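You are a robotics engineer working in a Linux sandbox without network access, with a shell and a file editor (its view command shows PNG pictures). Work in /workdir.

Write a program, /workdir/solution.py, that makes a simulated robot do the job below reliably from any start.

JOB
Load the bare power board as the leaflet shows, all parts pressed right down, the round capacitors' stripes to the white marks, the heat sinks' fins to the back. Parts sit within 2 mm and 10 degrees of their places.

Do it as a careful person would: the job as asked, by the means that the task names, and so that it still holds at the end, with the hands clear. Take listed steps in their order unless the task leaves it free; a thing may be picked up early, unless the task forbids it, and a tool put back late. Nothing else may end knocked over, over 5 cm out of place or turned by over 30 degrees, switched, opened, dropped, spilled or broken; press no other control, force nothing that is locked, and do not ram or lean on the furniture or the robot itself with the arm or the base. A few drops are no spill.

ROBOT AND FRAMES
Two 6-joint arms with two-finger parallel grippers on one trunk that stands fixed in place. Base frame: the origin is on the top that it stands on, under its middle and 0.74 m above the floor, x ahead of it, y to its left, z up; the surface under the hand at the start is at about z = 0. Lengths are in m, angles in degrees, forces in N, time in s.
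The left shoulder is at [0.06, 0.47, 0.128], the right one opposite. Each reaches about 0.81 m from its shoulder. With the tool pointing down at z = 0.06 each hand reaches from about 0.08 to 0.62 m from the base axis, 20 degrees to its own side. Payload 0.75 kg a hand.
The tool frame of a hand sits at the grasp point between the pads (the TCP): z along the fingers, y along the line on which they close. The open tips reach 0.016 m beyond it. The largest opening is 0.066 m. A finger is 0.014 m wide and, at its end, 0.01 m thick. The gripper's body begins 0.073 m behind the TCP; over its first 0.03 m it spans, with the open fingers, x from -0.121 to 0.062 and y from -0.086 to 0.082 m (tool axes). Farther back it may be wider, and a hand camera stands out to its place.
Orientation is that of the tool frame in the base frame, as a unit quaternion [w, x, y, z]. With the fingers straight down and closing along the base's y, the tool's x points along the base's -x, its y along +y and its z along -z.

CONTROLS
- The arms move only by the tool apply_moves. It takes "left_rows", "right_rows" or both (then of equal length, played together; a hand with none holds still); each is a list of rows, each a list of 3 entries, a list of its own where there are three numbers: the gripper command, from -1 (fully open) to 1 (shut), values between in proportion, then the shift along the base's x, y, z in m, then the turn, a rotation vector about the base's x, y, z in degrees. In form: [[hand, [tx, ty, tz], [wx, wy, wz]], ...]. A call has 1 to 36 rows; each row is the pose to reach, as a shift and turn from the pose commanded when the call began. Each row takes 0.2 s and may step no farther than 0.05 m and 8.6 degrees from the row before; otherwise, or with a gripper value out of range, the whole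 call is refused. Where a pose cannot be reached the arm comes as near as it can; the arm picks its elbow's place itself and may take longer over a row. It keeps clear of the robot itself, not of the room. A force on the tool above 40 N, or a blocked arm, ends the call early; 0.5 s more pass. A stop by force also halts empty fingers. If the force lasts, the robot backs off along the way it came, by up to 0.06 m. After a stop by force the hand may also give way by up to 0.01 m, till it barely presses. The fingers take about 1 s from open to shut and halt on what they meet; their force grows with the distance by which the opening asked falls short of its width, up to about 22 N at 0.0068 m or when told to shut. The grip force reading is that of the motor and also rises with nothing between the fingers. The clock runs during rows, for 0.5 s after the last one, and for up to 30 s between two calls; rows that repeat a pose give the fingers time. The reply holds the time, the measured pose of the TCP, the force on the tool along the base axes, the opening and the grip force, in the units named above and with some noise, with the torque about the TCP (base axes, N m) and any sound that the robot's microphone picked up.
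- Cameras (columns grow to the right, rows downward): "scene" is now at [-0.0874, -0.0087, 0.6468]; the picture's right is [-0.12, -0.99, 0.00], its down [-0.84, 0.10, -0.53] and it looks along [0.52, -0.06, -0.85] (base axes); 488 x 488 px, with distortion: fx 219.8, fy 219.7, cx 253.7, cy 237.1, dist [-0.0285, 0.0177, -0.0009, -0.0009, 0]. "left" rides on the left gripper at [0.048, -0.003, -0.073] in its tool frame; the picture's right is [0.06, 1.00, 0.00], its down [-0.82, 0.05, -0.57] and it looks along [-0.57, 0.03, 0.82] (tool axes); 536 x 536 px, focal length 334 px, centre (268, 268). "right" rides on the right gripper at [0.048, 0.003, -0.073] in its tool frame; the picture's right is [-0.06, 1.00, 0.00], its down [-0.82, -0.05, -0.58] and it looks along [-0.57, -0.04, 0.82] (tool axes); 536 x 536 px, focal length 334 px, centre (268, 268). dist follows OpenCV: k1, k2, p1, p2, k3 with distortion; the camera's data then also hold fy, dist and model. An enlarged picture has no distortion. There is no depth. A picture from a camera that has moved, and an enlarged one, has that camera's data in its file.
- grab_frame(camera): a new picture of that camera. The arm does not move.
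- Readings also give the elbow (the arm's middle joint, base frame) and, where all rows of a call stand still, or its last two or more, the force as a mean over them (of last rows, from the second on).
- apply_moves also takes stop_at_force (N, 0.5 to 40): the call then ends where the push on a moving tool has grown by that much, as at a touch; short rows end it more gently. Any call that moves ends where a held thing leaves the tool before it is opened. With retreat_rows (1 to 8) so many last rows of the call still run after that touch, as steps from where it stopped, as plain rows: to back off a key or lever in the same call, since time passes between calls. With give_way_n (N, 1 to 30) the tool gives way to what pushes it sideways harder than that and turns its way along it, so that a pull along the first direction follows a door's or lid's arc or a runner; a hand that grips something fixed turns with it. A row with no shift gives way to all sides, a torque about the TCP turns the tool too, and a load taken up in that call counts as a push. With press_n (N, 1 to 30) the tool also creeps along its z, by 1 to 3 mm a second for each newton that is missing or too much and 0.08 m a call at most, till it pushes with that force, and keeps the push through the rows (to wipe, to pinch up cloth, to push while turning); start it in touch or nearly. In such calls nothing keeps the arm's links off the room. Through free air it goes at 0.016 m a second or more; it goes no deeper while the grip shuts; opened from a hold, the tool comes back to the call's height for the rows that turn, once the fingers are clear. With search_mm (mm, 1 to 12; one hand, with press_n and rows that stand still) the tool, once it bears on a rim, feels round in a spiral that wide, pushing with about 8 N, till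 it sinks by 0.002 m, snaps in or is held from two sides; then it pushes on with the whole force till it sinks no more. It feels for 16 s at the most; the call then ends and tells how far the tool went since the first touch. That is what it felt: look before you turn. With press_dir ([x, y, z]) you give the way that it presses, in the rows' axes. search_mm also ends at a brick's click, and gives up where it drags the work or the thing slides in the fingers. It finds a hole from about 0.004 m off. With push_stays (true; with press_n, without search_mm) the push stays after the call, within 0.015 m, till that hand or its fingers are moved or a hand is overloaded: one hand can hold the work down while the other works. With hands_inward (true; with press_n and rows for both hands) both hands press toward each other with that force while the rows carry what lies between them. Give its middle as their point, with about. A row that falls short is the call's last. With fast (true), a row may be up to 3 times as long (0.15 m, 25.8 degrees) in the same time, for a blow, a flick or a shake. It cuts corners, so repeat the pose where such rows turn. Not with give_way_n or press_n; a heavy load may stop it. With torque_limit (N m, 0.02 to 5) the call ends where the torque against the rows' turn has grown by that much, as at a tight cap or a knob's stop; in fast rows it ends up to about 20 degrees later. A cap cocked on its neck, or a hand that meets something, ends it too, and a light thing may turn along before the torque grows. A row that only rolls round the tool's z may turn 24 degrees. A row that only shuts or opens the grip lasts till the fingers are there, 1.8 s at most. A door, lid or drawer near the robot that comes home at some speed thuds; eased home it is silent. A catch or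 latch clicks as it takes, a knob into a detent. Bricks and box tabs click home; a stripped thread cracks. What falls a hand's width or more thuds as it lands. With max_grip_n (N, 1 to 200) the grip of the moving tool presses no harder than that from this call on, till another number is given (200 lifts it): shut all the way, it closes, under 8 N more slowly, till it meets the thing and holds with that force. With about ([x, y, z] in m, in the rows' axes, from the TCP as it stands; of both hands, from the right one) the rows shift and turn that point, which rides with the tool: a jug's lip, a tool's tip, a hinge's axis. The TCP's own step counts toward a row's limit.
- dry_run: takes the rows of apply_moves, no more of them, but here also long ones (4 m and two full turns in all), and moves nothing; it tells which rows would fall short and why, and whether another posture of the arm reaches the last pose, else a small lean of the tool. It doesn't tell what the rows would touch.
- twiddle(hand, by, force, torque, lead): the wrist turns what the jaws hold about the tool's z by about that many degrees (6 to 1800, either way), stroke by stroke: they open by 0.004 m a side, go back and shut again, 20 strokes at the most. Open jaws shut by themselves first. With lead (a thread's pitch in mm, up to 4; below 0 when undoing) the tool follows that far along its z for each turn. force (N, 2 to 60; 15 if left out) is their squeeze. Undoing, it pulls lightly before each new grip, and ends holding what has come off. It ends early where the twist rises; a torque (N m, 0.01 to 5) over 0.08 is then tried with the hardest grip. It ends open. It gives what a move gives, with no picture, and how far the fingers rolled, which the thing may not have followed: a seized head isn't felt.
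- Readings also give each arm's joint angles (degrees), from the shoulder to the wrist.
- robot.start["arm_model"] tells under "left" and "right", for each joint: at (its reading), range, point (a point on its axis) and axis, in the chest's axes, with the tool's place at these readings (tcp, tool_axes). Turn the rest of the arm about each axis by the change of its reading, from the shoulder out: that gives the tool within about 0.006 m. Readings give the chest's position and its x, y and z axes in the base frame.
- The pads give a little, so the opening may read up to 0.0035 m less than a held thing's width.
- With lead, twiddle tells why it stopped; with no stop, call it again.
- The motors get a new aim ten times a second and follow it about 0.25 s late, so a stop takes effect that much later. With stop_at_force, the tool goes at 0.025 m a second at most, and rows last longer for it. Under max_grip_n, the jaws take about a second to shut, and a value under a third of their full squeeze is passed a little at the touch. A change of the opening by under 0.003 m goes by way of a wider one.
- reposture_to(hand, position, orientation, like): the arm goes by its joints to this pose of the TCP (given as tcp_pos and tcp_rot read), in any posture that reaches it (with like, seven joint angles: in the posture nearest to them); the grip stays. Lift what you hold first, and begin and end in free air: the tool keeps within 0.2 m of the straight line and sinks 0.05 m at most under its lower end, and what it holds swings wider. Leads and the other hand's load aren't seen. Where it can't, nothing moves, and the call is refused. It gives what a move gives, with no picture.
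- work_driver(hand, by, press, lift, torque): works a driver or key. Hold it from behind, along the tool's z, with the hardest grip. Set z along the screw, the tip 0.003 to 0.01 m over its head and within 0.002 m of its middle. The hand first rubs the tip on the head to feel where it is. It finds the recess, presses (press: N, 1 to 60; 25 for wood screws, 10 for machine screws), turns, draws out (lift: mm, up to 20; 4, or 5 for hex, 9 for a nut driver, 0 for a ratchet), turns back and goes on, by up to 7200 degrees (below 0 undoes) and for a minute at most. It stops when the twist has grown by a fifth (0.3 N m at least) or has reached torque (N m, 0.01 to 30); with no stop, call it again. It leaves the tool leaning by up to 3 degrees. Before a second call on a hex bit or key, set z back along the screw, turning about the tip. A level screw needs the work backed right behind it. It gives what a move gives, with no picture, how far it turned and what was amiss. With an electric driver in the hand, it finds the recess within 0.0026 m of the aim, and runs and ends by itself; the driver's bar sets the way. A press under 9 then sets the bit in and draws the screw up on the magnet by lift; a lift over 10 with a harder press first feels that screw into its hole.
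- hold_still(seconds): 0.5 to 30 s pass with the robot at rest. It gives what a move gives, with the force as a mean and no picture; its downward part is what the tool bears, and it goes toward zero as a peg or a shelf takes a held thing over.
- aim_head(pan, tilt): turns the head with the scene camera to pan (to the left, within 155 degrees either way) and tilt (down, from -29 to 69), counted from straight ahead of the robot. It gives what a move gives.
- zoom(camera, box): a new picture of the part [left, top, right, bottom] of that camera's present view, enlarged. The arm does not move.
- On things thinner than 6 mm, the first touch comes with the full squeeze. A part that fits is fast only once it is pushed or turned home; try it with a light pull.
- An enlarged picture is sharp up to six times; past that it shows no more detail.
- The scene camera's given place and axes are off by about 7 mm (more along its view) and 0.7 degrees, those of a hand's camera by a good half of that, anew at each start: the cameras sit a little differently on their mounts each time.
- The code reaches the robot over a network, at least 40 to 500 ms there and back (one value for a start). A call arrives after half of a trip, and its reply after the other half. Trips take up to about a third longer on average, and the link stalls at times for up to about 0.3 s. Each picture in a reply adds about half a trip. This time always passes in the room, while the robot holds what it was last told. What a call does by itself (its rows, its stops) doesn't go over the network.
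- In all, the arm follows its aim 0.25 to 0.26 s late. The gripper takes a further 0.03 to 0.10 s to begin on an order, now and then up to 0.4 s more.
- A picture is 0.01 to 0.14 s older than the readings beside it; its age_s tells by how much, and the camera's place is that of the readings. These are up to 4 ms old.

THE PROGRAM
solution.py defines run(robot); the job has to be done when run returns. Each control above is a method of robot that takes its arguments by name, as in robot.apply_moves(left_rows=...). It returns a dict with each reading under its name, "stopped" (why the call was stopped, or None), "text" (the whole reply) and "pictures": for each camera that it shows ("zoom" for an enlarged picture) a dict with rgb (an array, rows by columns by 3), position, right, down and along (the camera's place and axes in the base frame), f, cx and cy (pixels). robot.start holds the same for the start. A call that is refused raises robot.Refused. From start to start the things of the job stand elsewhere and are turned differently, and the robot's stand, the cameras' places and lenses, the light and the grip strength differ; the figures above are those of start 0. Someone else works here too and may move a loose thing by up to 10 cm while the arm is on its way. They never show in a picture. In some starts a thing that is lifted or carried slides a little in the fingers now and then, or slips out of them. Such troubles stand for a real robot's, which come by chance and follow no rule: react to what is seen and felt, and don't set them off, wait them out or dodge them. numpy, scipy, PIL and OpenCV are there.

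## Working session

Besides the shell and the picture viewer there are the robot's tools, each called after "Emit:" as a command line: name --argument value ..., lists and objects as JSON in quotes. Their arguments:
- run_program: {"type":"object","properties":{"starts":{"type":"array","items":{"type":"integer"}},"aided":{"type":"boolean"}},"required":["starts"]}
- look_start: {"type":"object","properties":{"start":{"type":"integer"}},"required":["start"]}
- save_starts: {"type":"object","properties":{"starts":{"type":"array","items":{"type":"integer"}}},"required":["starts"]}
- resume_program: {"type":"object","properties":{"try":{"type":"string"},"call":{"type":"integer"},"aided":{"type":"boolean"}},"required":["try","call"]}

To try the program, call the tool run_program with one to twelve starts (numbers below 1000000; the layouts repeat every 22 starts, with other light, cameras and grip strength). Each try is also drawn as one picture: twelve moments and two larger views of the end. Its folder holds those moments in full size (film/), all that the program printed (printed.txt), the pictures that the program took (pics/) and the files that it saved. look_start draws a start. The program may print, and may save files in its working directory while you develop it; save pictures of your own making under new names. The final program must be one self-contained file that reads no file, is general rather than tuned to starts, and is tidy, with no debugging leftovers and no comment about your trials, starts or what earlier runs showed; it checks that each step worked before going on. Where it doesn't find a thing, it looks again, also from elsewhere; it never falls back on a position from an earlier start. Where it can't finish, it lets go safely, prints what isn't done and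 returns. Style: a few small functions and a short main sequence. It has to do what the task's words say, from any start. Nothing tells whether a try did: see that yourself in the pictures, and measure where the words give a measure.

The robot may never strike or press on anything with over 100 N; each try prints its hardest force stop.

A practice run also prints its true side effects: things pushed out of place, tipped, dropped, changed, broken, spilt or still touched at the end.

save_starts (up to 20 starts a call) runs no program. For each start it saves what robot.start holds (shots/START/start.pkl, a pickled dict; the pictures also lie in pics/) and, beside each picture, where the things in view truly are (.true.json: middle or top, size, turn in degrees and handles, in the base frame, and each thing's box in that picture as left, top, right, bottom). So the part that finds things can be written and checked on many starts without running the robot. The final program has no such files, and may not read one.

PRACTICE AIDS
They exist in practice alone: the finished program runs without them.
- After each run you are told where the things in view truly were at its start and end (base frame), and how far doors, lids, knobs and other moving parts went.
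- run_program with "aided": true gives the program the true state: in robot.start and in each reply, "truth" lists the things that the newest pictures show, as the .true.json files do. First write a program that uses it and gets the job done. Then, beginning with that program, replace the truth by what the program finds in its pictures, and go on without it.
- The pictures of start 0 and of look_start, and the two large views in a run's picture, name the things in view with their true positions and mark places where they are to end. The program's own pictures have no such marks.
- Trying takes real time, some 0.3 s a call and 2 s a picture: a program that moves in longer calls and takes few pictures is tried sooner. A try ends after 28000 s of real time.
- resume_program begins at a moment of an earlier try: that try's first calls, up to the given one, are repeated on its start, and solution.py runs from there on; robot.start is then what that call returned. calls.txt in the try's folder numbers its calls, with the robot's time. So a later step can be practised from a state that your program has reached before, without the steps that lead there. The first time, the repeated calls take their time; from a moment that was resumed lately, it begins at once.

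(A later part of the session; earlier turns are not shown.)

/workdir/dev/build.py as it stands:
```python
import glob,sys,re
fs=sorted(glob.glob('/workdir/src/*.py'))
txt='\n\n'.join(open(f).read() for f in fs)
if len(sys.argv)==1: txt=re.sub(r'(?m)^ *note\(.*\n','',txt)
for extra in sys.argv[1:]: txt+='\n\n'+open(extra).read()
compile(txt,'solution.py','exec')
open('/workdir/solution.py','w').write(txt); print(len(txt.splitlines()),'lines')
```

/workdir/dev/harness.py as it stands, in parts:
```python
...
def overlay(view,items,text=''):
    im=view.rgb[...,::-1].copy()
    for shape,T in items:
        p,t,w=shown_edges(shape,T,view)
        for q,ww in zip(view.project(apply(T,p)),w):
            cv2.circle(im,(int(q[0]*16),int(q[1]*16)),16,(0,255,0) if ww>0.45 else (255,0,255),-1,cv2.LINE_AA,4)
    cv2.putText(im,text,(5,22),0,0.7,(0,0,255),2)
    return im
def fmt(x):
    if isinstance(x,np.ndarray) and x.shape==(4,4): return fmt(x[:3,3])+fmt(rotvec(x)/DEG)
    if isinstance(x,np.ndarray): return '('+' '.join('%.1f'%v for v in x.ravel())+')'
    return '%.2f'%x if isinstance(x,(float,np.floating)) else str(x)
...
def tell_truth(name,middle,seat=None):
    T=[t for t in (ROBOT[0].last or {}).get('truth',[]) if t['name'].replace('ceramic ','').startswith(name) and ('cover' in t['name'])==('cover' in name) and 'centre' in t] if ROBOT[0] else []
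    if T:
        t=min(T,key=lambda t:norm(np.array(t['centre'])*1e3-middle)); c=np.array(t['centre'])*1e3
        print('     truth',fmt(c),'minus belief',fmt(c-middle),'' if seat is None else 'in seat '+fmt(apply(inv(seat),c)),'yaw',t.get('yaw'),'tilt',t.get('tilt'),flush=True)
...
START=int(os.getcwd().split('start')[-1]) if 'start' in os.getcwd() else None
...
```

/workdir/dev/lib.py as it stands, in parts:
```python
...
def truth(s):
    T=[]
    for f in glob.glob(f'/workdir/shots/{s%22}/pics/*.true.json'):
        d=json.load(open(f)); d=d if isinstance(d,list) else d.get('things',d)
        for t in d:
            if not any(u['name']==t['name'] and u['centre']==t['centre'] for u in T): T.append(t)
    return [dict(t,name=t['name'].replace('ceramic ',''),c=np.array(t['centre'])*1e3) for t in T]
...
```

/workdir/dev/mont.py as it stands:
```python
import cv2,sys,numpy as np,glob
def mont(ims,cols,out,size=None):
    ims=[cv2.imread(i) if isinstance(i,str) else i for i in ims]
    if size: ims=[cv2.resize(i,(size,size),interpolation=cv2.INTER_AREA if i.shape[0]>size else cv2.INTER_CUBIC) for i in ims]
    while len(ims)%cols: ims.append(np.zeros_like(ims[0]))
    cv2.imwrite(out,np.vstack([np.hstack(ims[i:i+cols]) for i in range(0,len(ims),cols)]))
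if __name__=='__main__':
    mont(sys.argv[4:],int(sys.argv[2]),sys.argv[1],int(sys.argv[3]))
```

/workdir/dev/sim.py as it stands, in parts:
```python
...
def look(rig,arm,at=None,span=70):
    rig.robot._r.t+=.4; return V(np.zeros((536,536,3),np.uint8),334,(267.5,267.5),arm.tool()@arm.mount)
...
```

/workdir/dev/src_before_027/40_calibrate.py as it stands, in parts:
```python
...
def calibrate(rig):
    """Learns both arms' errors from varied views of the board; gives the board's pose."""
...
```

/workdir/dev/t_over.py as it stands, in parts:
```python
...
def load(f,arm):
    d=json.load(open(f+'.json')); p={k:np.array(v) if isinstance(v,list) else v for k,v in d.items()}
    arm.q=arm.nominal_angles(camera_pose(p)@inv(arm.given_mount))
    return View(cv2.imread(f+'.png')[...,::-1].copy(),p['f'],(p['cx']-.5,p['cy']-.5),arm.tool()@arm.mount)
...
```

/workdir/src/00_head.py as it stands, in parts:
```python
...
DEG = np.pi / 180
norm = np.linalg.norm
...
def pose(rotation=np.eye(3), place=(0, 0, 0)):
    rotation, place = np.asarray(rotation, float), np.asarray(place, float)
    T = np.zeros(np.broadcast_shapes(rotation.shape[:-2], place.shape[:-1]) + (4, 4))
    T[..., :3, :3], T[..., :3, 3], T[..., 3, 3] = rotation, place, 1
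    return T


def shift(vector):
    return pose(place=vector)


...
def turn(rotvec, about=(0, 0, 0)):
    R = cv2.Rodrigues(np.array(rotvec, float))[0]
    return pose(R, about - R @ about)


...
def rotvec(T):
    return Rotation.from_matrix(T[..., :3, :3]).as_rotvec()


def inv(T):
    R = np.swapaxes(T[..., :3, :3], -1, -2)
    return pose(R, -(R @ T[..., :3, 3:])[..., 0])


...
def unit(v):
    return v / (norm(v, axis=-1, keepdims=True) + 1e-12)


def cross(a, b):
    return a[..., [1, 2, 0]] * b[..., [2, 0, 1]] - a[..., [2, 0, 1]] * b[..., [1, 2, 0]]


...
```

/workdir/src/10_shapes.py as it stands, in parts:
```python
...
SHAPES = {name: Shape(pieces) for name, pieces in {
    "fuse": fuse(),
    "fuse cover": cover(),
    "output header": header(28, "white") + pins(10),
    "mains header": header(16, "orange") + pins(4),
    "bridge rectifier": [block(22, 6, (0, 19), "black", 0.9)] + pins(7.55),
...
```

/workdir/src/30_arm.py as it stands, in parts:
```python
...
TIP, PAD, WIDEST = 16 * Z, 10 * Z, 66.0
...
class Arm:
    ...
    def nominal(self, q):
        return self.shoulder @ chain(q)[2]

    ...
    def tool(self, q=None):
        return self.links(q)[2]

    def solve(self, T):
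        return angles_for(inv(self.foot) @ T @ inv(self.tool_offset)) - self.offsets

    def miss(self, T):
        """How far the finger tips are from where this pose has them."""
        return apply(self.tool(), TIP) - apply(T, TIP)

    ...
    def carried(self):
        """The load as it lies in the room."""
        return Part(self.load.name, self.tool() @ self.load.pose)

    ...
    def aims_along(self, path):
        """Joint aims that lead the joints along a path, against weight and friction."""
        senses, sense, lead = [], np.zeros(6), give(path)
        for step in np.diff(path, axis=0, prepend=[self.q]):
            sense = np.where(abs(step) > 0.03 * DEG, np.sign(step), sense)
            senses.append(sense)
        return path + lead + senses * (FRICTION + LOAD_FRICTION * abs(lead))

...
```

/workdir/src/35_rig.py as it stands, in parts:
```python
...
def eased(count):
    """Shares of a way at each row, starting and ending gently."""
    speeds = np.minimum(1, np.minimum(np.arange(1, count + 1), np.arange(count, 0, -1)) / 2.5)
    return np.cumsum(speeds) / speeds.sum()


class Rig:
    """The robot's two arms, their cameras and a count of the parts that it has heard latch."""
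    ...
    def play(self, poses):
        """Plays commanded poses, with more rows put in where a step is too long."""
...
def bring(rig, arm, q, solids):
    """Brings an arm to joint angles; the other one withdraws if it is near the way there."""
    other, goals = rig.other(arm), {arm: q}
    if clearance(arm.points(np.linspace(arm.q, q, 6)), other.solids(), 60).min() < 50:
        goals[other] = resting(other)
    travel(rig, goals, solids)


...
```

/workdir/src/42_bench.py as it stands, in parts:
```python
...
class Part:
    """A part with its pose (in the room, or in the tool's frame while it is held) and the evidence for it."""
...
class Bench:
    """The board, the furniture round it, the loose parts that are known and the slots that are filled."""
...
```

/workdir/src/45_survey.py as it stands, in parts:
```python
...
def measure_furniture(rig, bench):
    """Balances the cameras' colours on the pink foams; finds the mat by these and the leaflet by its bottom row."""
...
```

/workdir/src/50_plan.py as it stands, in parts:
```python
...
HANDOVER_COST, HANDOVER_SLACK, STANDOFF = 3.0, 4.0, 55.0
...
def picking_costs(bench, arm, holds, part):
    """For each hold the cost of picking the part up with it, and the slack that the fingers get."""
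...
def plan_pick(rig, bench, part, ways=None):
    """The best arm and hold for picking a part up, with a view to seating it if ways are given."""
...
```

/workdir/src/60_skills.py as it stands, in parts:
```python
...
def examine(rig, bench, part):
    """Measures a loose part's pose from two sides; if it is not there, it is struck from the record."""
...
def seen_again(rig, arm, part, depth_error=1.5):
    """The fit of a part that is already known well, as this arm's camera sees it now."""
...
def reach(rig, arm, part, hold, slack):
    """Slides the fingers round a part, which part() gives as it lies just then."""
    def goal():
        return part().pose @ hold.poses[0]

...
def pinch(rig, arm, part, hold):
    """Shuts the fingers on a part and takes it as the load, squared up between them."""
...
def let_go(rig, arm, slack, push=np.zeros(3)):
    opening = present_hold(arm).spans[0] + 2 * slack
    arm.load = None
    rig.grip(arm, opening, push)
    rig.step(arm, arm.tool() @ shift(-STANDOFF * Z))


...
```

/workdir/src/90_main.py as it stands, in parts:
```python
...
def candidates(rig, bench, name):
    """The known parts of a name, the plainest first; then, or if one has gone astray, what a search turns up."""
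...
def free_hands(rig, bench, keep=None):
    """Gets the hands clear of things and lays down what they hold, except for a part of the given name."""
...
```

View /tmp/m.png

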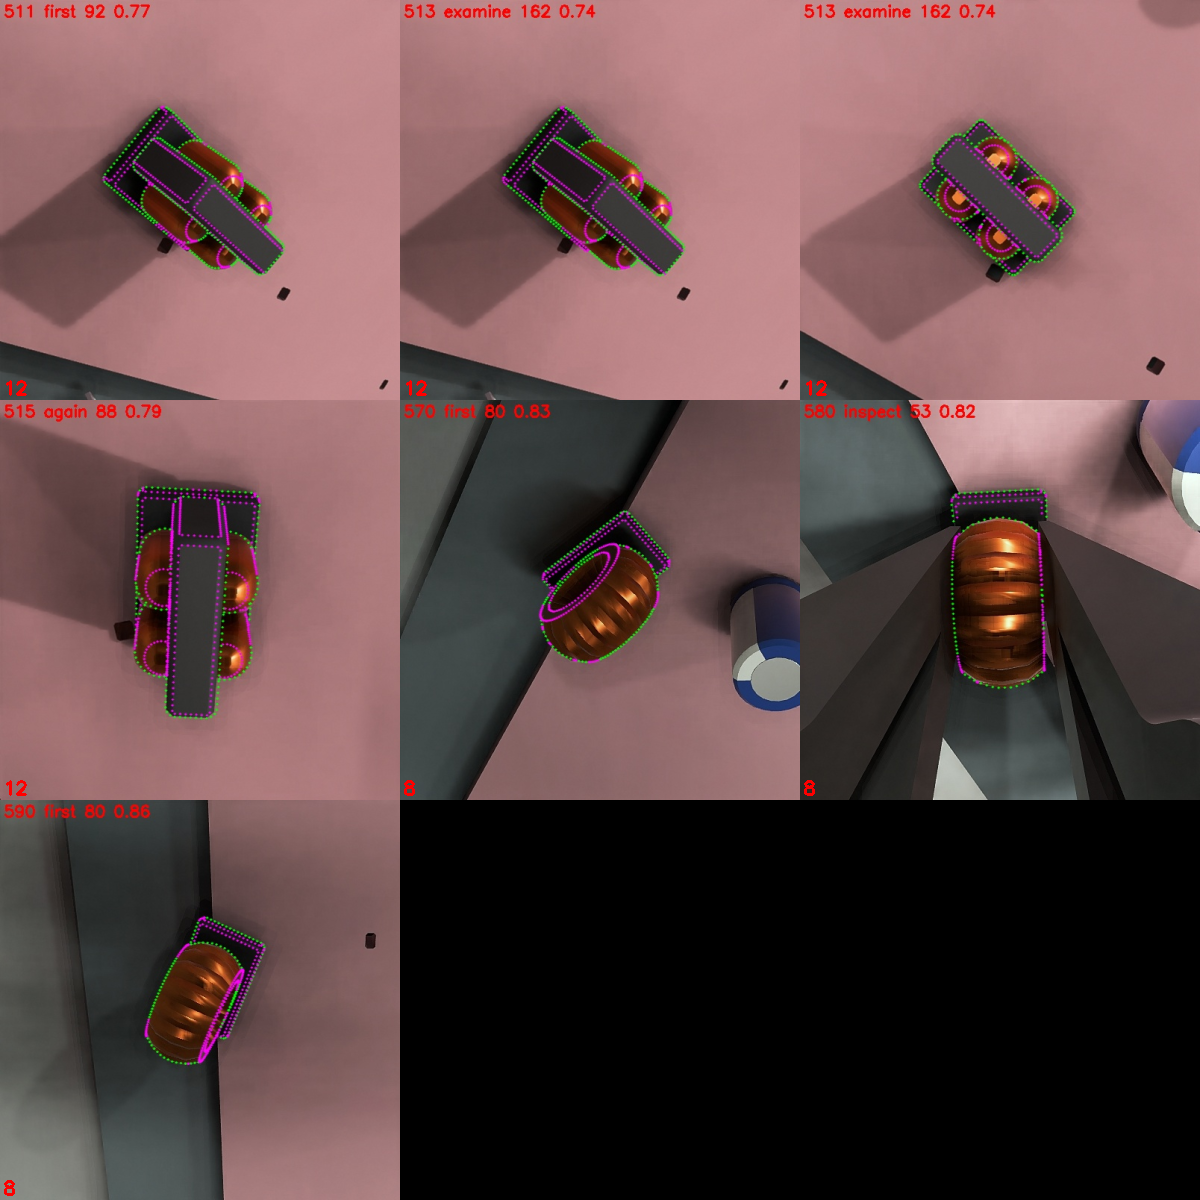

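```bash
cd /workdir; cat > dev/exp13.py <<'E'
def run(robot):
    rig=RIG[0]=Rig(robot); bench=Bench(calibrate(rig)); measure_furniture(rig,bench)
    jobs={8:[('ring choke',(358,-403,26))],12:[('line choke',(382,439,25)),('reservoir capacitor',(210,582,30))]}[START%22]
    how=START//22
    for name,at in jobs:
        try:
            part=Part(name,shift(at)@shift(-SHAPES[name].middle)); bench.loose.append(part)
            if not examine(rig,bench,part):
                part=next(p for p in candidates(rig,bench,name) if examine(rig,bench,p))
            _,arm,hold=plan_pick(rig,bench,part)
            slack=picking_costs(bench,arm,hold,part)[1][0]; arm.opening=WIDEST
            bring(rig,arm,arm.solve(part.pose@hold.poses[0]@shift(-STANDOFF*Z)),bench.no_go)
            part.pose=seen_again(rig,arm,part,.12).pose
            reach(rig,arm,lambda:part,hold,slack); pinch(rig,arm,part,hold); bench.loose.remove(part)
            T0=arm.tool(); foot=arm.carried.pose
            def tell(what,goal):
                v=rig.look(arm,arm.carried.middle,110); COUNT[0]+=1; cv2.imwrite('dbg/%04d_%s.jpg'%(COUNT[0],'x'),overlay(v,[(arm.load.shape,arm.carried.pose)],'%d %s'%(robot.n,what)))
                print(robot.n,what,'miss',fmt(arm.miss(goal)),'moved',fmt(arm.miss(T0)),fmt(rotvec(arm.tool()@inv(T0))/DEG@T0[:3,:3]),'F',fmt(arm.force),'w %.1f'%arm.width); tell_truth(name,part.middle)
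            def go(what,goal):
                here=arm.tool(); n=int(max(norm((goal-here)[:3,3])/4,norm(rotvec(goal@inv(here)))/(3*DEG)))+1
                path=arm.solve(np.array([shift((goal-here)[:3,3]*t)@turn(rotvec(goal@inv(here))*t,here[:3,3])@here for t in eased(n)]))
                rig.play({arm:arm.nominal(arm.aims_along(path))}); tell(what,goal)
            tell('held',T0); go('pull 8',shift(8*Z)@T0)
            side=unit(T0[:3,1]*(1,1,0)); half=arm.load.shape.half[1]
            def tipped(a,up): return shift(up*Z)@turn(cross(Z,side)*a*DEG,foot[:3,3]+np.sign(a)*half*side)@T0
            if how==0:
                for a in (10,20,30,40): go('tip %d'%a,tipped(a,2))
                go('up',tipped(40,14))
            if how==1:
                for a in (10,-10,20,-20,28,-28): go('rock %d'%a,tipped(a,6))
                go('up',tipped(0,16))
            if how==2:
                for a in (20,-20,45,-45): go('twist %d'%a,shift(7*Z)@turn(a*DEG*Z,foot[:3,3])@T0)
                go('up',tipped(0,16))
            let_go(rig,arm,5)
        except Trouble as t:
            print('TROUBLE',t); free_hands(rig,bench)
E
python3 dev/build.py dev/exp13.py dev/harness.py; rm -f STOP; (nohup sh -c 'sleep 780; touch /workdir/STOP' >/dev/null 2>&1 & echo $! > /tmp/stop.pid); cd dev; python3 - <<'E'
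from lib import *
for s in range(20):
    T=truth(s); out=[]
    mid=[t['c'] for t in T if 'board' in t['name']][0]
    for t in T:
        if t['name'] in SHAPES and t.get('tilt',99)<15 and t['c'][2]>17: out.append('%s(%d,%d,%d)'%(t['name'][:6],*(t['c']-mid*(1,1,0))))
    print(s,len(T),' '.join(out))
E
```

```text
2481 lines
0 16 output(0,-215,25) output(0,300,25)
1 16 output(0,-215,25) output(0,300,25) reserv(-95,215,30)
2 16 output(0,-215,25) output(0,300,25) mains (95,-215,22) heat s(-111,-339,32)
3 16 standb(-141,-226,19) output(0,-385,25) output(0,300,25) mains (95,-215,22) heat s(149,271,22) heat s(-153,-436,22)
4 16 output(0,-215,25) output(0,300,25) mains (-95,-215,22) heat s(149,339,22) heat s(-158,-361,21)
5 16 output(-8,293,25) relay(148,-200,18) fuse(-99,-218,18)
6 16 standb(139,-100,19) output(0,-385,25) output(0,300,25) relay(127,17,18) heat s(97,300,28)
7 16 output(15,-224,25) output(15,291,25) mains (-80,-224,22) heat s(175,318,21)
8 16 main t(182,332,18) output(0,-385,25) output(0,300,25) ring c(8,-418,26)
9 16 output(-53,-223,25) output(-53,292,25) mains (69,-196,22) relay(-130,-39,18)
10 16 standb(95,-300,23) output(0,-215,25) output(0,300,25)
11 16 output(0,-215,25) output(0,300,25) mains (138,-193,20)
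12 16 output(0,-215,25) output(0,300,25) line c(82,274,25) mains (-95,-215,22) relay(152,-204,18) heat s(157,278,21)
13 16 main t(142,286,26) output(0,-215,25) output(0,300,25) fuse c(28,230,22)
14 16 main t(43,440,24) output(0,300,25)
15 16 standb(138,-217,19) output(0,-385,25) output(0,300,25) line c(108,324,26) relay(131,-103,18)
16 16 output(0,-215,25) output(0,300,25) mains (95,-215,22)
17 16 output(0,-215,25) output(0,300,25)
18 16 output(4,271,26) relay(-157,-359,18)
19 16 output(0,300,25) heat s(-112,-417,28) fuse c(48,283,22)
```

Emit:
run_program --starts '[8,12,30,34,52,56]' --aided true

```text
start 8: the program ran to its end; ended at 132 s after 64 calls; force stops 0; side effects: none; picture: runs/028_start8/film.png
truly, at the start (base frame, m): bare power board middle [0.35, 0.015, 0.026], turned -90.0 degrees; main transformer middle [0.532, 0.347, 0.018], turned 52.0 degrees; standby transformer middle [0.529, -0.413, 0.01], turned 75.0 degrees; output capacitor middle [0.271, -0.149, 0.015], turned -90.0 degrees; output capacitor middle [0.35, -0.37, 0.025], turned -90.0 degrees; output capacitor middle [0.35, 0.315, 0.025], turned -90.0 degrees; line choke middle [0.419, 0.509, 0.009], turned -134.0 degrees; ring choke middle [0.358, -0.403, 0.026], turned 157.0 degrees; mains capacitor middle [0.503, -0.198, 0.013], turned 97.0 degrees; mains capacitor middle [0.239, -0.149, 0.013], turned -81.0 degrees; relay middle [0.481, -0.46, 0.011], turned -15.0 degrees; bridge rectifier middle [0.504, 0.104, 0.01], turned -57.0 degrees; mains header middle [0.34, 0.179, 0.012], turned 29.0 degrees; output header middle [0.538, -0.268, 0.005], turned -21.0 degrees; heat sink middle [0.162, -0.243, 0.008], turned 75.0 degrees; reservoir capacitor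 middle [0.153, 0.254, 0.013], turned 96.0 degrees
truly, at the end (base frame, m): bare power board middle [0.348, 0.014, 0.026], turned -90.0 degrees; main transformer middle [0.532, 0.346, 0.018], turned 53.0 degrees; standby transformer middle [0.529, -0.413, 0.01], turned 75.0 degrees; output capacitor middle [0.268, -0.15, 0.015], turned -90.0 degrees; output capacitor middle [0.346, -0.371, 0.025], turned -90.0 degrees; output capacitor middle [0.349, 0.314, 0.025], turned -90.0 degrees; ring choke middle [0.352, -0.429, 0.013], turned -175.0 degrees; mains capacitor middle [0.499, -0.2, 0.013], turned 97.0 degrees; mains capacitor middle [0.236, -0.149, 0.013], turned -81.0 degrees; relay middle [0.481, -0.46, 0.011], turned -15.0 degrees; bridge rectifier middle [0.502, 0.103, 0.01], turned -58.0 degrees; mains header middle [0.339, 0.179, 0.012], turned 28.0 degrees; output header middle [0.538, -0.268, 0.005], turned -21.0 degrees; heat sink middle [0.446, 0.314, 0.028], turned -90.0 degrees; heat sink middle [0.162, -0.243, 0.008], turned 75.0 degrees; reservoir capacitor middle [0.153, 0.254, 0.013], turned 96.0 degrees

start 12: the program ran to its end; ended at 167 s after 89 calls; force stops 0; side effects: none; picture: runs/028_start12/film.png
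truly, at the start (base frame, m): bare power board middle [0.3, 0.165, 0.026], turned -90.0 degrees; main transformer middle [0.488, 0.584, 0.017], turned -3.0 degrees; standby transformer middle [0.115, -0.025, 0.01], turned 126.0 degrees; output capacitor middle [0.3, -0.05, 0.025], turned -90.0 degrees; output capacitor middle [0.225, -0.268, 0.015], turned -98.0 degrees; output capacitor middle [0.3, 0.465, 0.025], turned -90.0 degrees; line choke middle [0.382, 0.439, 0.025], turned -104.0 degrees; ring choke middle [0.438, -0.308, 0.013], turned -125.0 degrees; mains capacitor middle [0.481, -0.111, 0.006], turned -137.0 degrees; mains capacitor middle [0.205, -0.05, 0.022], turned -90.0 degrees; relay middle [0.452, -0.039, 0.018], turned 138.0 degrees; bridge rectifier middle [0.428, 0.162, 0.01], turned 88.0 degrees; mains header middle [0.093, 0.21, 0.005], turned -112.0 degrees; output header middle [0.445, 0.087, 0.012], turned 27.0 degrees; heat sink middle [0.457, 0.443, 0.021], turned 147.0 degrees; heat sink middle [0.13, -0.106, 0.012], turned -142.0 degrees
truly, at the end (base frame, m): bare power board middle [0.296, 0.164, 0.026], turned -90.0 degrees; main transformer middle [0.488, 0.584, 0.017], turned -3.0 degrees; standby transformer middle [0.115, -0.025, 0.01], turned 126.0 degrees; output capacitor middle [0.298, -0.051, 0.025], turned -90.0 degrees; output capacitor middle [0.225, -0.27, 0.015], turned -97.0 degrees; output capacitor middle [0.294, 0.464, 0.025], turned -90.0 degrees; line choke middle [0.355, 0.439, 0.024], turned -104.0 degrees; ring choke middle [0.438, -0.308, 0.013], turned -125.0 degrees; mains capacitor middle [0.481, -0.111, 0.006], turned -137.0 degrees; mains capacitor middle [0.203, -0.052, 0.022], turned -89.0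 degrees; relay middle [0.465, -0.029, 0.015], turned 144.0 degrees; bridge rectifier middle [0.424, 0.162, 0.01], turned 88.0 degrees; mains header middle [0.093, 0.21, 0.005], turned -112.0 degrees; output header middle [0.442, 0.087, 0.012], turned 28.0 degrees; heat sink middle [0.452, 0.443, 0.021], turned 149.0 degrees; heat sink middle [0.128, -0.109, 0.012], turned -142.0 degrees

start 30: the program ran to its end; ended at 129 s after 68 calls; force stops 0; side effects: none; picture: runs/028_start30/film.png
truly, at the start (base frame, m): bare power board middle [0.35, 0.015, 0.026], turned -90.0 degrees; main transformer middle [0.532, 0.347, 0.018], turned 52.0 degrees; standby transformer middle [0.529, -0.413, 0.01], turned 75.0 degrees; output capacitor middle [0.35, -0.37, 0.025], turned -90.0 degrees; output capacitor middle [0.35, 0.315, 0.025], turned -90.0 degrees; line choke middle [0.419, 0.509, 0.009], turned -134.0 degrees; ring choke middle [0.358, -0.403, 0.026], turned 157.0 degrees; mains capacitor middle [0.503, -0.198, 0.013], turned 97.0 degrees; mains capacitor middle [0.239, -0.149, 0.013], turned -81.0 degrees; relay middle [0.481, -0.46, 0.011], turned -15.0 degrees; bridge rectifier middle [0.504, 0.104, 0.01], turned -57.0 degrees; mains header middle [0.34, 0.179, 0.012], turned 29.0 degrees; output header middle [0.538, -0.268, 0.005], turned -21.0 degrees; heat sink middle [0.447, 0.315, 0.028], turned -90.0 degrees; reservoir capacitor middle [0.153, 0.254, 0.013], turned 96.0 degrees; reservoir capacitor middle [0.141, 0.34, 0.012], turned -51.0 degrees
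truly, at the end (base frame, m): bare power board middle [0.348, 0.015, 0.026], turned -90.0 degrees; main transformer middle [0.533, 0.346, 0.018], turned 53.0 degrees; standby transformer middle [0.529, -0.413, 0.01], turned 75.0 degrees; output capacitor middle [0.346, -0.37, 0.025], turned -90.0 degrees; output capacitor middle [0.349, 0.315, 0.025], turned -90.0 degrees; line choke middle [0.419, 0.509, 0.009], turned -134.0 degrees; ring choke middle [0.368, -0.384, 0.022], turned 152.0 degrees; mains capacitor middle [0.5, -0.199, 0.013], turned 97.0 degrees; mains capacitor middle [0.236, -0.148, 0.013], turned -81.0 degrees; relay middle [0.481, -0.46, 0.011], turned -15.0 degrees; bridge rectifier middle [0.502, 0.103, 0.01], turned -58.0 degrees; mains header middle [0.339, 0.179, 0.012], turned 28.0 degrees; heat sink middle [0.446, 0.314, 0.028], turned -90.0 degrees; heat sink middle [0.162, -0.243, 0.008], turned 75.0 degrees; reservoir capacitor middle [0.153, 0.254, 0.013], turned 96.0 degrees; reservoir capacitor middle [0.141, 0.34, 0.012], turned -51.0 degrees

start 34: the program ran to its end; ended at 200 s after 98 calls; force stops 0; side effects: none; picture: runs/028_start34/film.png
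truly, at the start (base frame, m): bare power board middle [0.3, 0.165, 0.026], turned -90.0 degrees; main transformer middle [0.488, 0.584, 0.017], turned -3.0 degrees; standby transformer middle [0.115, -0.025, 0.01], turned 126.0 degrees; output capacitor middle [0.3, -0.05, 0.025], turned -90.0 degrees; output capacitor middle [0.225, -0.268, 0.015], turned -98.0 degrees; output capacitor middle [0.3, 0.465, 0.025], turned -90.0 degrees; line choke middle [0.382, 0.439, 0.025], turned -104.0 degrees; ring choke middle [0.438, -0.308, 0.013], turned -125.0 degrees; mains capacitor middle [0.481, -0.111, 0.006], turned -137.0 degrees; mains capacitor middle [0.205, -0.05, 0.022], turned -90.0 degrees; relay middle [0.452, -0.039, 0.018], turned 138.0 degrees; bridge rectifier middle [0.428, 0.162, 0.01], turned 88.0 degrees; mains header middle [0.093, 0.21, 0.005], turned -112.0 degrees; output header middle [0.445, 0.087, 0.012], turned 27.0 degrees; heat sink middle [0.457, 0.443, 0.021], turned 147.0 degrees; heat sink middle [0.13, -0.106, 0.012], turned -142.0 degrees
truly, at the end (base frame, m): bare power board middle [0.298, 0.165, 0.026], turned -90.0 degrees; main transformer middle [0.488, 0.584, 0.017], turned -3.0 degrees; standby transformer middle [0.115, -0.025, 0.01], turned 126.0 degrees; output capacitor middle [0.299, -0.05, 0.025], turned -90.0 degrees; output capacitor middle [0.225, -0.268, 0.015], turned -97.0 degrees; output capacitor middle [0.297, 0.465, 0.025], turned -90.0 degrees; ring choke middle [0.438, -0.308, 0.013], turned -125.0 degrees; mains capacitor middle [0.481, -0.111, 0.006], turned -137.0 degrees; mains capacitor middle [0.204, -0.05, 0.022], turned -90.0 degrees; relay middle [0.441, -0.049, 0.015], turned 139.0 degrees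; bridge rectifier middle [0.426, 0.163, 0.01], turned 88.0 degrees; output header middle [0.444, 0.088, 0.012], turned 27.0 degrees; heat sink middle [0.455, 0.443, 0.021], turned 148.0 degrees; heat sink middle [0.129, -0.107, 0.012], turned -142.0 degrees; reservoir capacitor middle [0.202, 0.38, 0.03], turned -90.0 degrees; reservoir capacitor middle [0.204, 0.576, 0.033], turned 99.0 degrees

start 52: the program ran to its end; ended at 129 s after 65 calls; force stops 0; side effects: none; picture: runs/028_start52/film.png
truly, at the start (base frame, m): bare power board middle [0.35, 0.015, 0.026], turned -90.0 degrees; standby transformer middle [0.529, -0.413, 0.01], turned 75.0 degrees; output capacitor middle [0.271, -0.149, 0.015], turned -90.0 degrees; output capacitor middle [0.35, -0.37, 0.025], turned -90.0 degrees; output capacitor middle [0.35, 0.315, 0.025], turned -90.0 degrees; line choke middle [0.419, 0.509, 0.009], turned -134.0 degrees; ring choke middle [0.358, -0.403, 0.026], turned 157.0 degrees; mains capacitor middle [0.503, -0.198, 0.013], turned 97.0 degrees; mains capacitor middle [0.239, -0.149, 0.013], turned -81.0 degrees; relay middle [0.481, -0.46, 0.011], turned -15.0 degrees; bridge rectifier middle [0.504, 0.104, 0.01], turned -57.0 degrees; mains header middle [0.34, 0.179, 0.012], turned 29.0 degrees; output header middle [0.538, -0.268, 0.005], turned -21.0 degrees; heat sink middle [0.447, 0.315, 0.028], turned -90.0 degrees; heat sink middle [0.162, -0.243, 0.008], turned 75.0 degrees; reservoir capacitor middle [0.153, 0.254, 0.013], turned 96.0 degrees
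truly, at the end (base frame, m): bare power board middle [0.348, 0.015, 0.026], turned -90.0 degrees; main transformer middle [0.532, 0.346, 0.018], turned 53.0 degrees; standby transformer middle [0.529, -0.413, 0.01], turned 75.0 degrees; output capacitor middle [0.268, -0.149, 0.015], turned -90.0 degrees; output capacitor middle [0.346, -0.37, 0.025], turned -90.0 degrees; output capacitor middle [0.349, 0.315, 0.025], turned -90.0 degrees; line choke middle [0.419, 0.509, 0.009], turned -134.0 degrees; ring choke middle [0.366, -0.384, 0.022], turned 154.0 degrees; mains capacitor middle [0.5, -0.199, 0.013], turned 97.0 degrees; mains capacitor middle [0.237, -0.148, 0.013], turned -81.0 degrees; relay middle [0.481, -0.46, 0.011], turned -15.0 degrees; bridge rectifier middle [0.502, 0.103, 0.01], turned -58.0 degrees; mains header middle [0.339, 0.179, 0.012], turned 28.0 degrees; heat sink middle [0.447, 0.314, 0.028], turned -90.0 degrees; heat sink middle [0.162, -0.243, 0.008], turned 75.0 degrees; reservoir capacitor middle [0.153, 0.254, 0.013], turned 96.0 degrees

start 56: the program ran to its end; ended at 201 s after 88 calls; force stops 0; side effects: none; picture: runs/028_start56/film.png
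truly, at the start (base frame, m): bare power board middle [0.3, 0.165, 0.026], turned -90.0 degrees; main transformer middle [0.488, 0.584, 0.017], turned -3.0 degrees; standby transformer middle [0.115, -0.025, 0.01], turned 126.0 degrees; output capacitor middle [0.3, -0.05, 0.025], turned -90.0 degrees; output capacitor middle [0.225, -0.268, 0.015], turned -98.0 degrees; output capacitor middle [0.3, 0.465, 0.025], turned -90.0 degrees; line choke middle [0.382, 0.439, 0.025], turned -104.0 degrees; ring choke middle [0.438, -0.308, 0.013], turned -125.0 degrees; mains capacitor middle [0.481, -0.111, 0.006], turned -137.0 degrees; relay middle [0.452, -0.039, 0.018], turned 138.0 degrees; bridge rectifier middle [0.428, 0.162, 0.01], turned 88.0 degrees; mains header middle [0.093, 0.21, 0.005], turned -112.0 degrees; output header middle [0.445, 0.087, 0.012], turned 27.0 degrees; heat sink middle [0.457, 0.443, 0.021], turned 147.0 degrees; heat sink middle [0.13, -0.106, 0.012], turned -142.0 degrees; reservoir capacitor middle [0.205, 0.38, 0.03], turned -90.0 degrees
truly, at the end (base frame, m): bare power board middle [0.295, 0.165, 0.026], turned -89.0 degrees; main transformer middle [0.488, 0.584, 0.017], turned -3.0 degrees; standby transformer middle [0.115, -0.025, 0.01], turned 126.0 degrees; output capacitor middle [0.298, -0.05, 0.025], turned -89.0 degrees; output capacitor middle [0.225, -0.268, 0.015], turned -97.0 degrees; output capacitor middle [0.292, 0.465, 0.025], turned -89.0 degrees; line choke middle [0.374, 0.441, 0.025], turned -103.0 degrees; ring choke middle [0.438, -0.308, 0.013], turned -125.0 degrees; mains capacitor middle [0.481, -0.111, 0.006], turned -137.0 degrees; mains capacitor middle [0.203, -0.051, 0.022], turned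 -89.0 degrees; relay middle [0.439, -0.049, 0.015], turned 139.0 degrees; bridge rectifier middle [0.423, 0.164, 0.01], turned 88.0 degrees; mains header middle [0.093, 0.21, 0.005], turned -112.0 degrees; output header middle [0.441, 0.089, 0.012], turned 28.0 degrees; heat sink middle [0.451, 0.445, 0.021], turned 149.0 degrees; heat sink middle [0.127, -0.108, 0.012], turned -141.0 degrees
```

```bash
cd /workdir; kill $(cat /tmp/stop.pid); pkill -f 'sleep 780'; rm -f STOP; for s in 8 30 52 12 34 56; do echo "== $s"; grep -A1 -E "^[0-9]+ (held|pull|tip|rock|twist|up)|TROUBLE|pinch|heard" runs/028_start$s/log.txt | grep -v '^--' | awk '/truth/{gsub(/minus belief.*yaw/,"yaw"); printf " %s",$0; next} {printf "\n%s",$0}' | cut -c1-190; echo; done
```

```text
== 8

49 115 pinch ring choke 11.40 11.60 (0.3 -0.1 -0.3)(-0.3 0.1 0.1)
50 held miss (0.1 0.0 -0.0) moved (0.1 0.0 -0.0) (0.1 -0.0 -0.1) F (-2.9 -1.5 -0.3) w 11.4      truth (358.0 -403.0 26.0) yaw 157.0 tilt 0
52 pull 8 miss (-4.0 -0.4 -7.2) moved (-4.0 -0.4 0.8) (0.8 1.1 -0.1) F (2.4 1.1 -22.3) w 11.4      truth (354.0 -404.0 27.0) yaw 157.0 tilt 1
54 tip 10 miss (-4.7 -0.2 -1.9) moved (-4.2 0.9 1.3) (10.6 0.9 -0.4) F (-10.6 -2.5 -0.2) w 11.4      truth (354.0 -402.0 27.0) yaw 158.0 tilt 10
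56 tip 20 miss (-4.4 0.2 -1.7) moved (-3.5 2.6 2.3) (20.4 0.9 -0.4) F (-13.0 -3.0 0.8) w 11.9      truth (355.0 -399.0 28.0) yaw 158.0 tilt 20
58 tip 30 miss (-1.2 0.3 0.6) moved (0.4 4.1 5.3) (30.3 0.3 -0.6) F (-6.0 -2.8 1.1) w 11.3      truth (359.0 -397.0 30.0) yaw 158.0 tilt 30
60 tip 40 miss (0.4 -0.2 0.7) moved (2.6 5.0 5.7) (40.0 -0.0 -0.3) F (-5.8 -4.3 1.4) w 11.3      truth (361.0 -396.0 30.0) yaw 158.0 tilt 40
62 up miss (0.2 -0.3 0.7) moved (2.4 4.9 17.8) (40.2 0.2 -0.4) F (-0.2 0.0 -5.0) w 11.3      truth (361.0 -396.0 42.0) yaw 158.0 tilt 40

== 30

49 102 pinch ring choke 11.20 11.60 (1.0 0.2 0.4)(-0.2 -0.2 -0.1)
50 held miss (-0.3 0.2 -0.0) moved (-0.3 0.2 -0.0) (-0.1 -0.0 -0.0) F (-4.1 -1.7 -0.6) w 11.2      truth (358.0 -403.0 26.0) yaw 158.0 tilt 0
52 pull 8 miss (-3.8 0.3 -6.0) moved (-3.8 0.3 2.0) (0.7 1.1 0.2) F (2.8 0.4 -16.6) w 11.3      truth (354.0 -403.0 28.0) yaw 157.0 tilt 1
54 rock 10 miss (-5.0 0.6 -5.6) moved (-4.5 1.8 1.5) (10.7 1.2 0.3) F (-8.7 -3.2 -9.6) w 11.2      truth (354.0 -401.0 27.0) yaw 158.0 tilt 10
56 rock -10 miss (-5.1 -0.3 -5.0) moved (-5.6 -1.5 2.1) (-9.3 1.0 -0.2) F (6.6 2.1 -3.4) w 11.2      truth (352.0 -406.0 28.0) yaw 157.0 tilt 9
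58 rock 20 miss (-4.5 0.7 -5.0) moved (-3.4 3.3 3.0) (20.5 1.1 -0.2) F (-10.1 -4.1 -11.6) w 11.2      truth (355.0 -399.0 28.0) yaw 158.0 tilt 21
60 rock -20 miss (-0.3 0.2 -0.6) moved (-1.3 -2.3 7.4) (-19.8 -0.0 0.2) F (5.9 0.3 -1.6) w 11.2      truth (356.0 -407.0 33.0) yaw 156.0 tilt 20
62 rock 28 miss (0.0 0.6 -0.5) moved (1.6 4.3 8.0) (28.0 0.1 -0.3) F (-6.3 -2.5 -0.3) w 11.2      truth (360.0 -398.0 33.0) yaw 159.0 tilt 28
64 rock -28 miss (0.7 0.9 -0.5) moved (-0.8 -2.9 8.0) (-27.8 -0.2 -0.1) F (0.0 1.0 3.1) w 11.2      truth (356.0 -408.0 33.0) yaw 156.0 tilt 28
66 up miss (0.2 1.5 0.6) moved (0.2 1.5 16.6) (0.0 0.1 -0.1) F (-5.7 -1.5 -0.5) w 11.2      truth (358.0 -402.0 42.0) yaw 157.0 tilt 2

== 52

50 103 pinch ring choke 11.10 11.60 (0.7 0.2 0.9)(0.0 0.1 0.5)
51 held miss (0.6 -0.3 -0.0) moved (0.6 -0.3 -0.0) (0.0 0.1 0.0) F (1.9 -0.7 0.2) w 11.1      truth (358.0 -403.0 26.0) yaw 157.0 tilt 0
53 pull 8 miss (-3.3 -0.5 -7.2) moved (-3.3 -0.5 0.8) (0.7 1.0 0.2) F (3.4 1.3 -22.2) w 11.1      truth (354.0 -404.0 27.0) yaw 157.0 tilt 1
55 twist 20 miss (-3.3 -0.8 -5.7) moved (-3.2 -0.6 1.3) (-0.0 1.3 -16.5) F (7.1 1.8 -12.9) w 13.4      truth (354.0 -404.0 27.0) yaw 164.0 tilt 0
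57 twist -20 miss (-4.7 -3.5 -5.0) moved (-4.8 -3.7 2.0) (1.5 0.8 19.8) F (-0.8 -0.8 -8.1) w 11.5      truth (353.0 -406.0 27.0) yaw 137.0 tilt 2
59 twist 45 miss (-0.5 -4.0 -2.8) moved (-0.5 -3.5 4.2) (0.0 0.1 -44.7) F (2.5 -3.2 -5.5) w 11.2      truth (355.0 -409.0 28.0) yaw -157.0 tilt 2
61 twist -45 miss (-1.5 -8.9 -2.5) moved (-1.9 -9.3 4.5) (1.3 -0.1 45.1) F (2.0 -5.5 -3.0) w 11.2      truth (356.0 -411.0 28.0) yaw 113.0 tilt 4
63 up miss (0.0 1.0 1.1) moved (0.0 1.0 17.1) (0.1 0.1 -0.0) F (1.1 -0.3 -5.1) w 11.2      truth (356.0 -402.0 40.0) yaw 158.0 tilt 3

== 12

50 110 pinch line choke 26.00 26.00 (-0.1 -0.5 0.0)(-0.0 -0.2 0.2)
51 held miss (-0.0 0.1 0.2) moved (-0.0 0.1 0.2) (0.0 0.0 0.0) F (-1.8 -0.4 0.4) w 26.0      truth (382.0 439.0 25.0) yaw -103.0 tilt 0
53 pull 8 miss (-1.3 0.3 -4.3) moved (-1.3 0.3 3.7) (0.1 0.9 0.0) F (2.9 1.4 -13.4) w 26.1      truth (382.0 439.0 25.0) yaw -103.0 tilt 0
55 tip 10 miss (-1.0 -1.2 0.4) moved (-0.7 -0.3 3.9) (9.6 0.2 0.7) F (-9.0 -1.7 2.0) w 26.7      truth (382.0 440.0 26.0) yaw -103.0 tilt 3
57 tip 20 miss (-1.6 -2.5 -0.7) moved (-1.1 -0.4 4.1) (19.9 0.4 0.8) F (-10.6 -2.4 2.4) w 28.7      truth (382.0 440.0 26.0) yaw -103.0 tilt 6
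59 tip 30 miss (-1.1 -2.4 2.1) moved (-0.3 0.9 8.0) (29.9 0.3 0.6) F (-8.8 -2.6 7.8) w 29.6      truth (382.0 442.0 27.0) yaw -104.0 tilt 11
61 tip 40 miss (0.5 0.5 4.4) moved (1.7 5.4 11.2) (40.4 -0.5 -0.1) F (-8.7 -0.3 11.8) w 28.2      truth (384.0 445.0 30.0) yaw -102.0 tilt 27
63 up miss (1.1 0.7 -0.2) moved (2.3 5.6 18.6) (40.1 -0.2 0.1) F (1.3 0.5 -5.7) w 25.2      truth (384.0 445.0 38.0) yaw -103.0 tilt 38
74 154 pinch reservoir capacitor 24.90 24.89 (-0.7 -0.1 0.9)(0.1 -0.3 1.2)
75 held miss (-0.4 0.2 0.2) moved (-0.4 0.2 0.2) (-0.0 0.0 0.0) F (-1.4 1.0 0.5) w 24.9
77 pull 8 miss (-1.7 -1.1 -2.1) moved (-1.7 -1.1 5.9) (-0.1 0.5 -0.8) F (-0.9 0.1 -10.6) w 24.9
79 tip 10 miss (1.9 -1.1 1.4) moved (0.1 1.1 5.4) (10.2 0.0 0.2) F (-4.1 -11.3 4.1) w 25.5
81 tip 20 miss (4.2 0.3 1.9) moved (0.5 5.0 7.2) (20.2 -0.4 -0.3) F (2.4 -3.9 1.2) w 25.7
83 tip 30 miss (5.4 0.4 2.5) moved (-0.4 7.7 8.6) (30.5 -0.6 0.3) F (8.5 -3.5 -1.1) w 26.3
85 tip 40 miss (5.7 4.4 2.1) moved (-2.3 14.4 8.5) (40.0 -1.6 0.4) F (6.8 0.4 0.7) w 25.6
87 up miss (-1.3 1.8 -3.4) moved (-9.3 11.8 15.0) (39.7 0.2 0.2) F (2.3 2.1 -16.9) w 24.8

== 34

50 110 pinch line choke 25.10 26.00 (-0.7 0.1 0.3)(-0.0 -0.3 -0.0)
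51 held miss (-0.1 0.3 -0.0) moved (-0.1 0.3 -0.0) (-0.0 -0.1 -0.0) F (-1.0 -0.4 -0.3) w 25.1      truth (382.0 439.0 25.0) yaw -103.0 tilt 0
53 pull 8 miss (-2.8 0.8 -6.3) moved (-2.8 0.8 1.7) (0.2 0.9 -0.1) F (3.1 -0.1 -18.0) w 25.1      truth (380.0 440.0 26.0) yaw -103.0 tilt 0
55 rock 10 miss (-3.6 0.2 -4.7) moved (-3.4 1.1 2.8) (9.8 1.1 0.3) F (-9.5 -0.8 -5.8) w 26.2      truth (380.0 441.0 26.0) yaw -103.0 tilt 6
57 rock -10 miss (-1.8 0.9 -2.4) moved (-2.1 -0.1 5.1) (-9.7 0.6 -0.3) F (8.0 0.0 -6.9) w 25.7      truth (380.0 438.0 27.0) yaw -103.0 tilt 7
59 rock 20 miss (-1.5 1.3 -1.9) moved (-1.0 3.4 6.9) (20.0 0.6 0.5) F (-10.5 -1.2 4.4) w 26.4      truth (381.0 443.0 28.0) yaw -103.0 tilt 17
61 rock -20 miss (-0.5 -0.9 -0.6) moved (-1.0 -3.0 8.2) (-19.8 -0.1 0.1) F (0.2 -0.1 2.9) w 24.9      truth (379.0 435.0 32.0) yaw -103.0 tilt 20
63 rock 28 miss (1.2 0.5 -0.7) moved (2.0 3.7 9.0) (28.1 -0.2 0.2) F (-6.9 -2.6 -0.3) w 24.9      truth (383.0 445.0 32.0) yaw -103.0 tilt 28
65 rock -28 miss (1.1 -0.8 0.6) moved (0.3 -4.0 10.2) (-28.0 -0.1 -0.3) F (-4.6 2.3 -0.8) w 24.9      truth (381.0 433.0 33.0) yaw -103.0 tilt 28
67 up miss (1.8 -0.3 -0.4) moved (1.8 -0.3 15.6) (0.1 -0.1 -0.0) F (-5.8 0.3 -0.8) w 24.9      truth (382.0 439.0 39.0) yaw -103.0 tilt 0
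79 173 pinch reservoir capacitor 24.50 24.89 (0.6 0.0 1.2)(0.0 -0.1 0.3)
80 held miss (-0.4 -0.3 0.2) moved (-0.4 -0.3 0.2) (0.0 -0.0 -0.1) F (-0.3 -1.1 -0.1) w 24.5
82 pull 8 miss (-2.6 -1.4 -2.1) moved (-2.6 -1.4 5.9) (0.0 0.8 -0.1) F (5.0 2.7 -19.2) w 24.6
84 rock 10 miss (0.2 -1.5 0.3) moved (-1.4 1.0 8.2) (10.1 0.2 0.5) F (-4.5 -9.4 3.8) w 24.7
86 rock -10 miss (-3.5 1.0 -0.1) moved (-1.9 -1.5 7.8) (-10.3 0.3 -1.9) F (-4.9 1.2 6.0) w 24.6
88 rock 20 miss (2.3 -1.1 1.6) moved (-1.0 4.0 10.9) (20.2 -0.2 0.4) F (2.0 -6.4 -0.4) w 25.2
90 rock -20 miss (-3.7 1.7 0.8) moved (-0.4 -3.4 10.1) (-20.3 0.4 -1.5) F (-9.1 1.3 3.8) w 25.5
92 rock 28 miss (2.8 2.9 0.4) moved (-2.0 10.2 10.4) (28.0 -0.7 0.1) F (3.8 -1.6 -1.5) w 24.7
94 rock -28 miss (1.9 0.2 0.7) moved (6.8 -7.2 10.8) (-28.0 -0.1 0.0) F (-4.0 0.8 -0.3) w 23.8
96 up miss (0.3 0.5 -0.2) moved (0.3 0.5 15.8) (-0.0 0.1 0.0) F (-0.3 -1.5 -2.8) w 24.0

== 56

50 114 pinch line choke 25.00 26.00 (0.6 0.1 -0.4)(-0.0 -0.0 0.2)
51 held miss (0.2 0.5 0.3) moved (0.2 0.5 0.3) (0.0 0.1 -0.0) F (-1.2 0.5 0.0) w 25.0      truth (382.0 439.0 25.0) yaw -103.0 tilt 0
53 pull 8 miss (-3.7 1.5 -7.3) moved (-3.7 1.5 0.7) (0.2 1.3 -0.2) F (2.7 1.4 -17.7) w 25.0      truth (378.0 440.0 25.0) yaw -103.0 tilt 0
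55 twist 20 miss (-3.0 1.4 -4.9) moved (-2.9 1.6 2.1) (-0.4 1.1 -17.9) F (0.4 1.2 -10.1) w 25.7      truth (378.0 440.0 26.0) yaw -103.0 tilt 1
57 twist -20 miss (-2.2 0.5 -3.4) moved (-2.2 0.3 3.6) (0.5 0.7 19.5) F (2.5 0.1 -8.5) w 25.7      truth (378.0 440.0 26.0) yaw -103.0 tilt 0
59 twist 45 miss (-1.0 2.7 -1.1) moved (-1.1 3.1 5.9) (-0.7 0.3 -43.7) F (4.4 0.0 -4.3) w 23.2      truth (378.0 440.0 27.0) yaw -103.0 tilt 1
TROUBLE the line choke has slipped out of the fingers
66 140 first reservoir capacitor 100 0.82 at (195.6 579.9 30.8) moved (-14.4 -2.1 0.8) (-0.6 0.0 111.2)
73 173 pinch reservoir capacitor 23.70 24.89 (-0.4 0.4 -1.1)(0.3 -0.2 0.0)
74 held miss (-0.3 0.7 -0.0) moved (-0.3 0.7 -0.0) (0.1 -0.2 -0.4) F (-8.5 -6.2 2.6) w 23.7
76 pull 8 miss (-3.6 -0.6 -4.5) moved (-3.6 -0.6 3.5) (-0.5 0.8 -1.0) F (1.4 3.4 -22.8) w 23.3
78 twist 20 miss (-3.3 -1.4 -2.5) moved (-3.1 -1.4 4.5) (-0.5 0.8 -17.4) F (-5.1 -0.2 -9.9) w 23.6
80 twist -20 miss (-2.3 0.2 -0.5) moved (-2.5 0.3 6.5) (0.1 0.3 18.5) F (-1.3 0.5 -0.9) w 23.9
82 twist 45 miss (-4.4 1.6 -0.2) moved (-4.0 1.5 6.8) (-0.7 -0.3 -41.3) F (-5.2 1.4 1.1) w 23.3
84 twist -45 miss (2.1 0.4 0.7) moved (1.8 0.8 7.7) (0.3 -0.4 45.1) F (0.8 -0.4 2.6) w 24.4
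86 up miss (-1.7 1.3 -0.3) moved (-1.7 1.3 15.7) (-0.1 0.1 0.5) F (-2.3 0.3 -6.0) w 23.7
```

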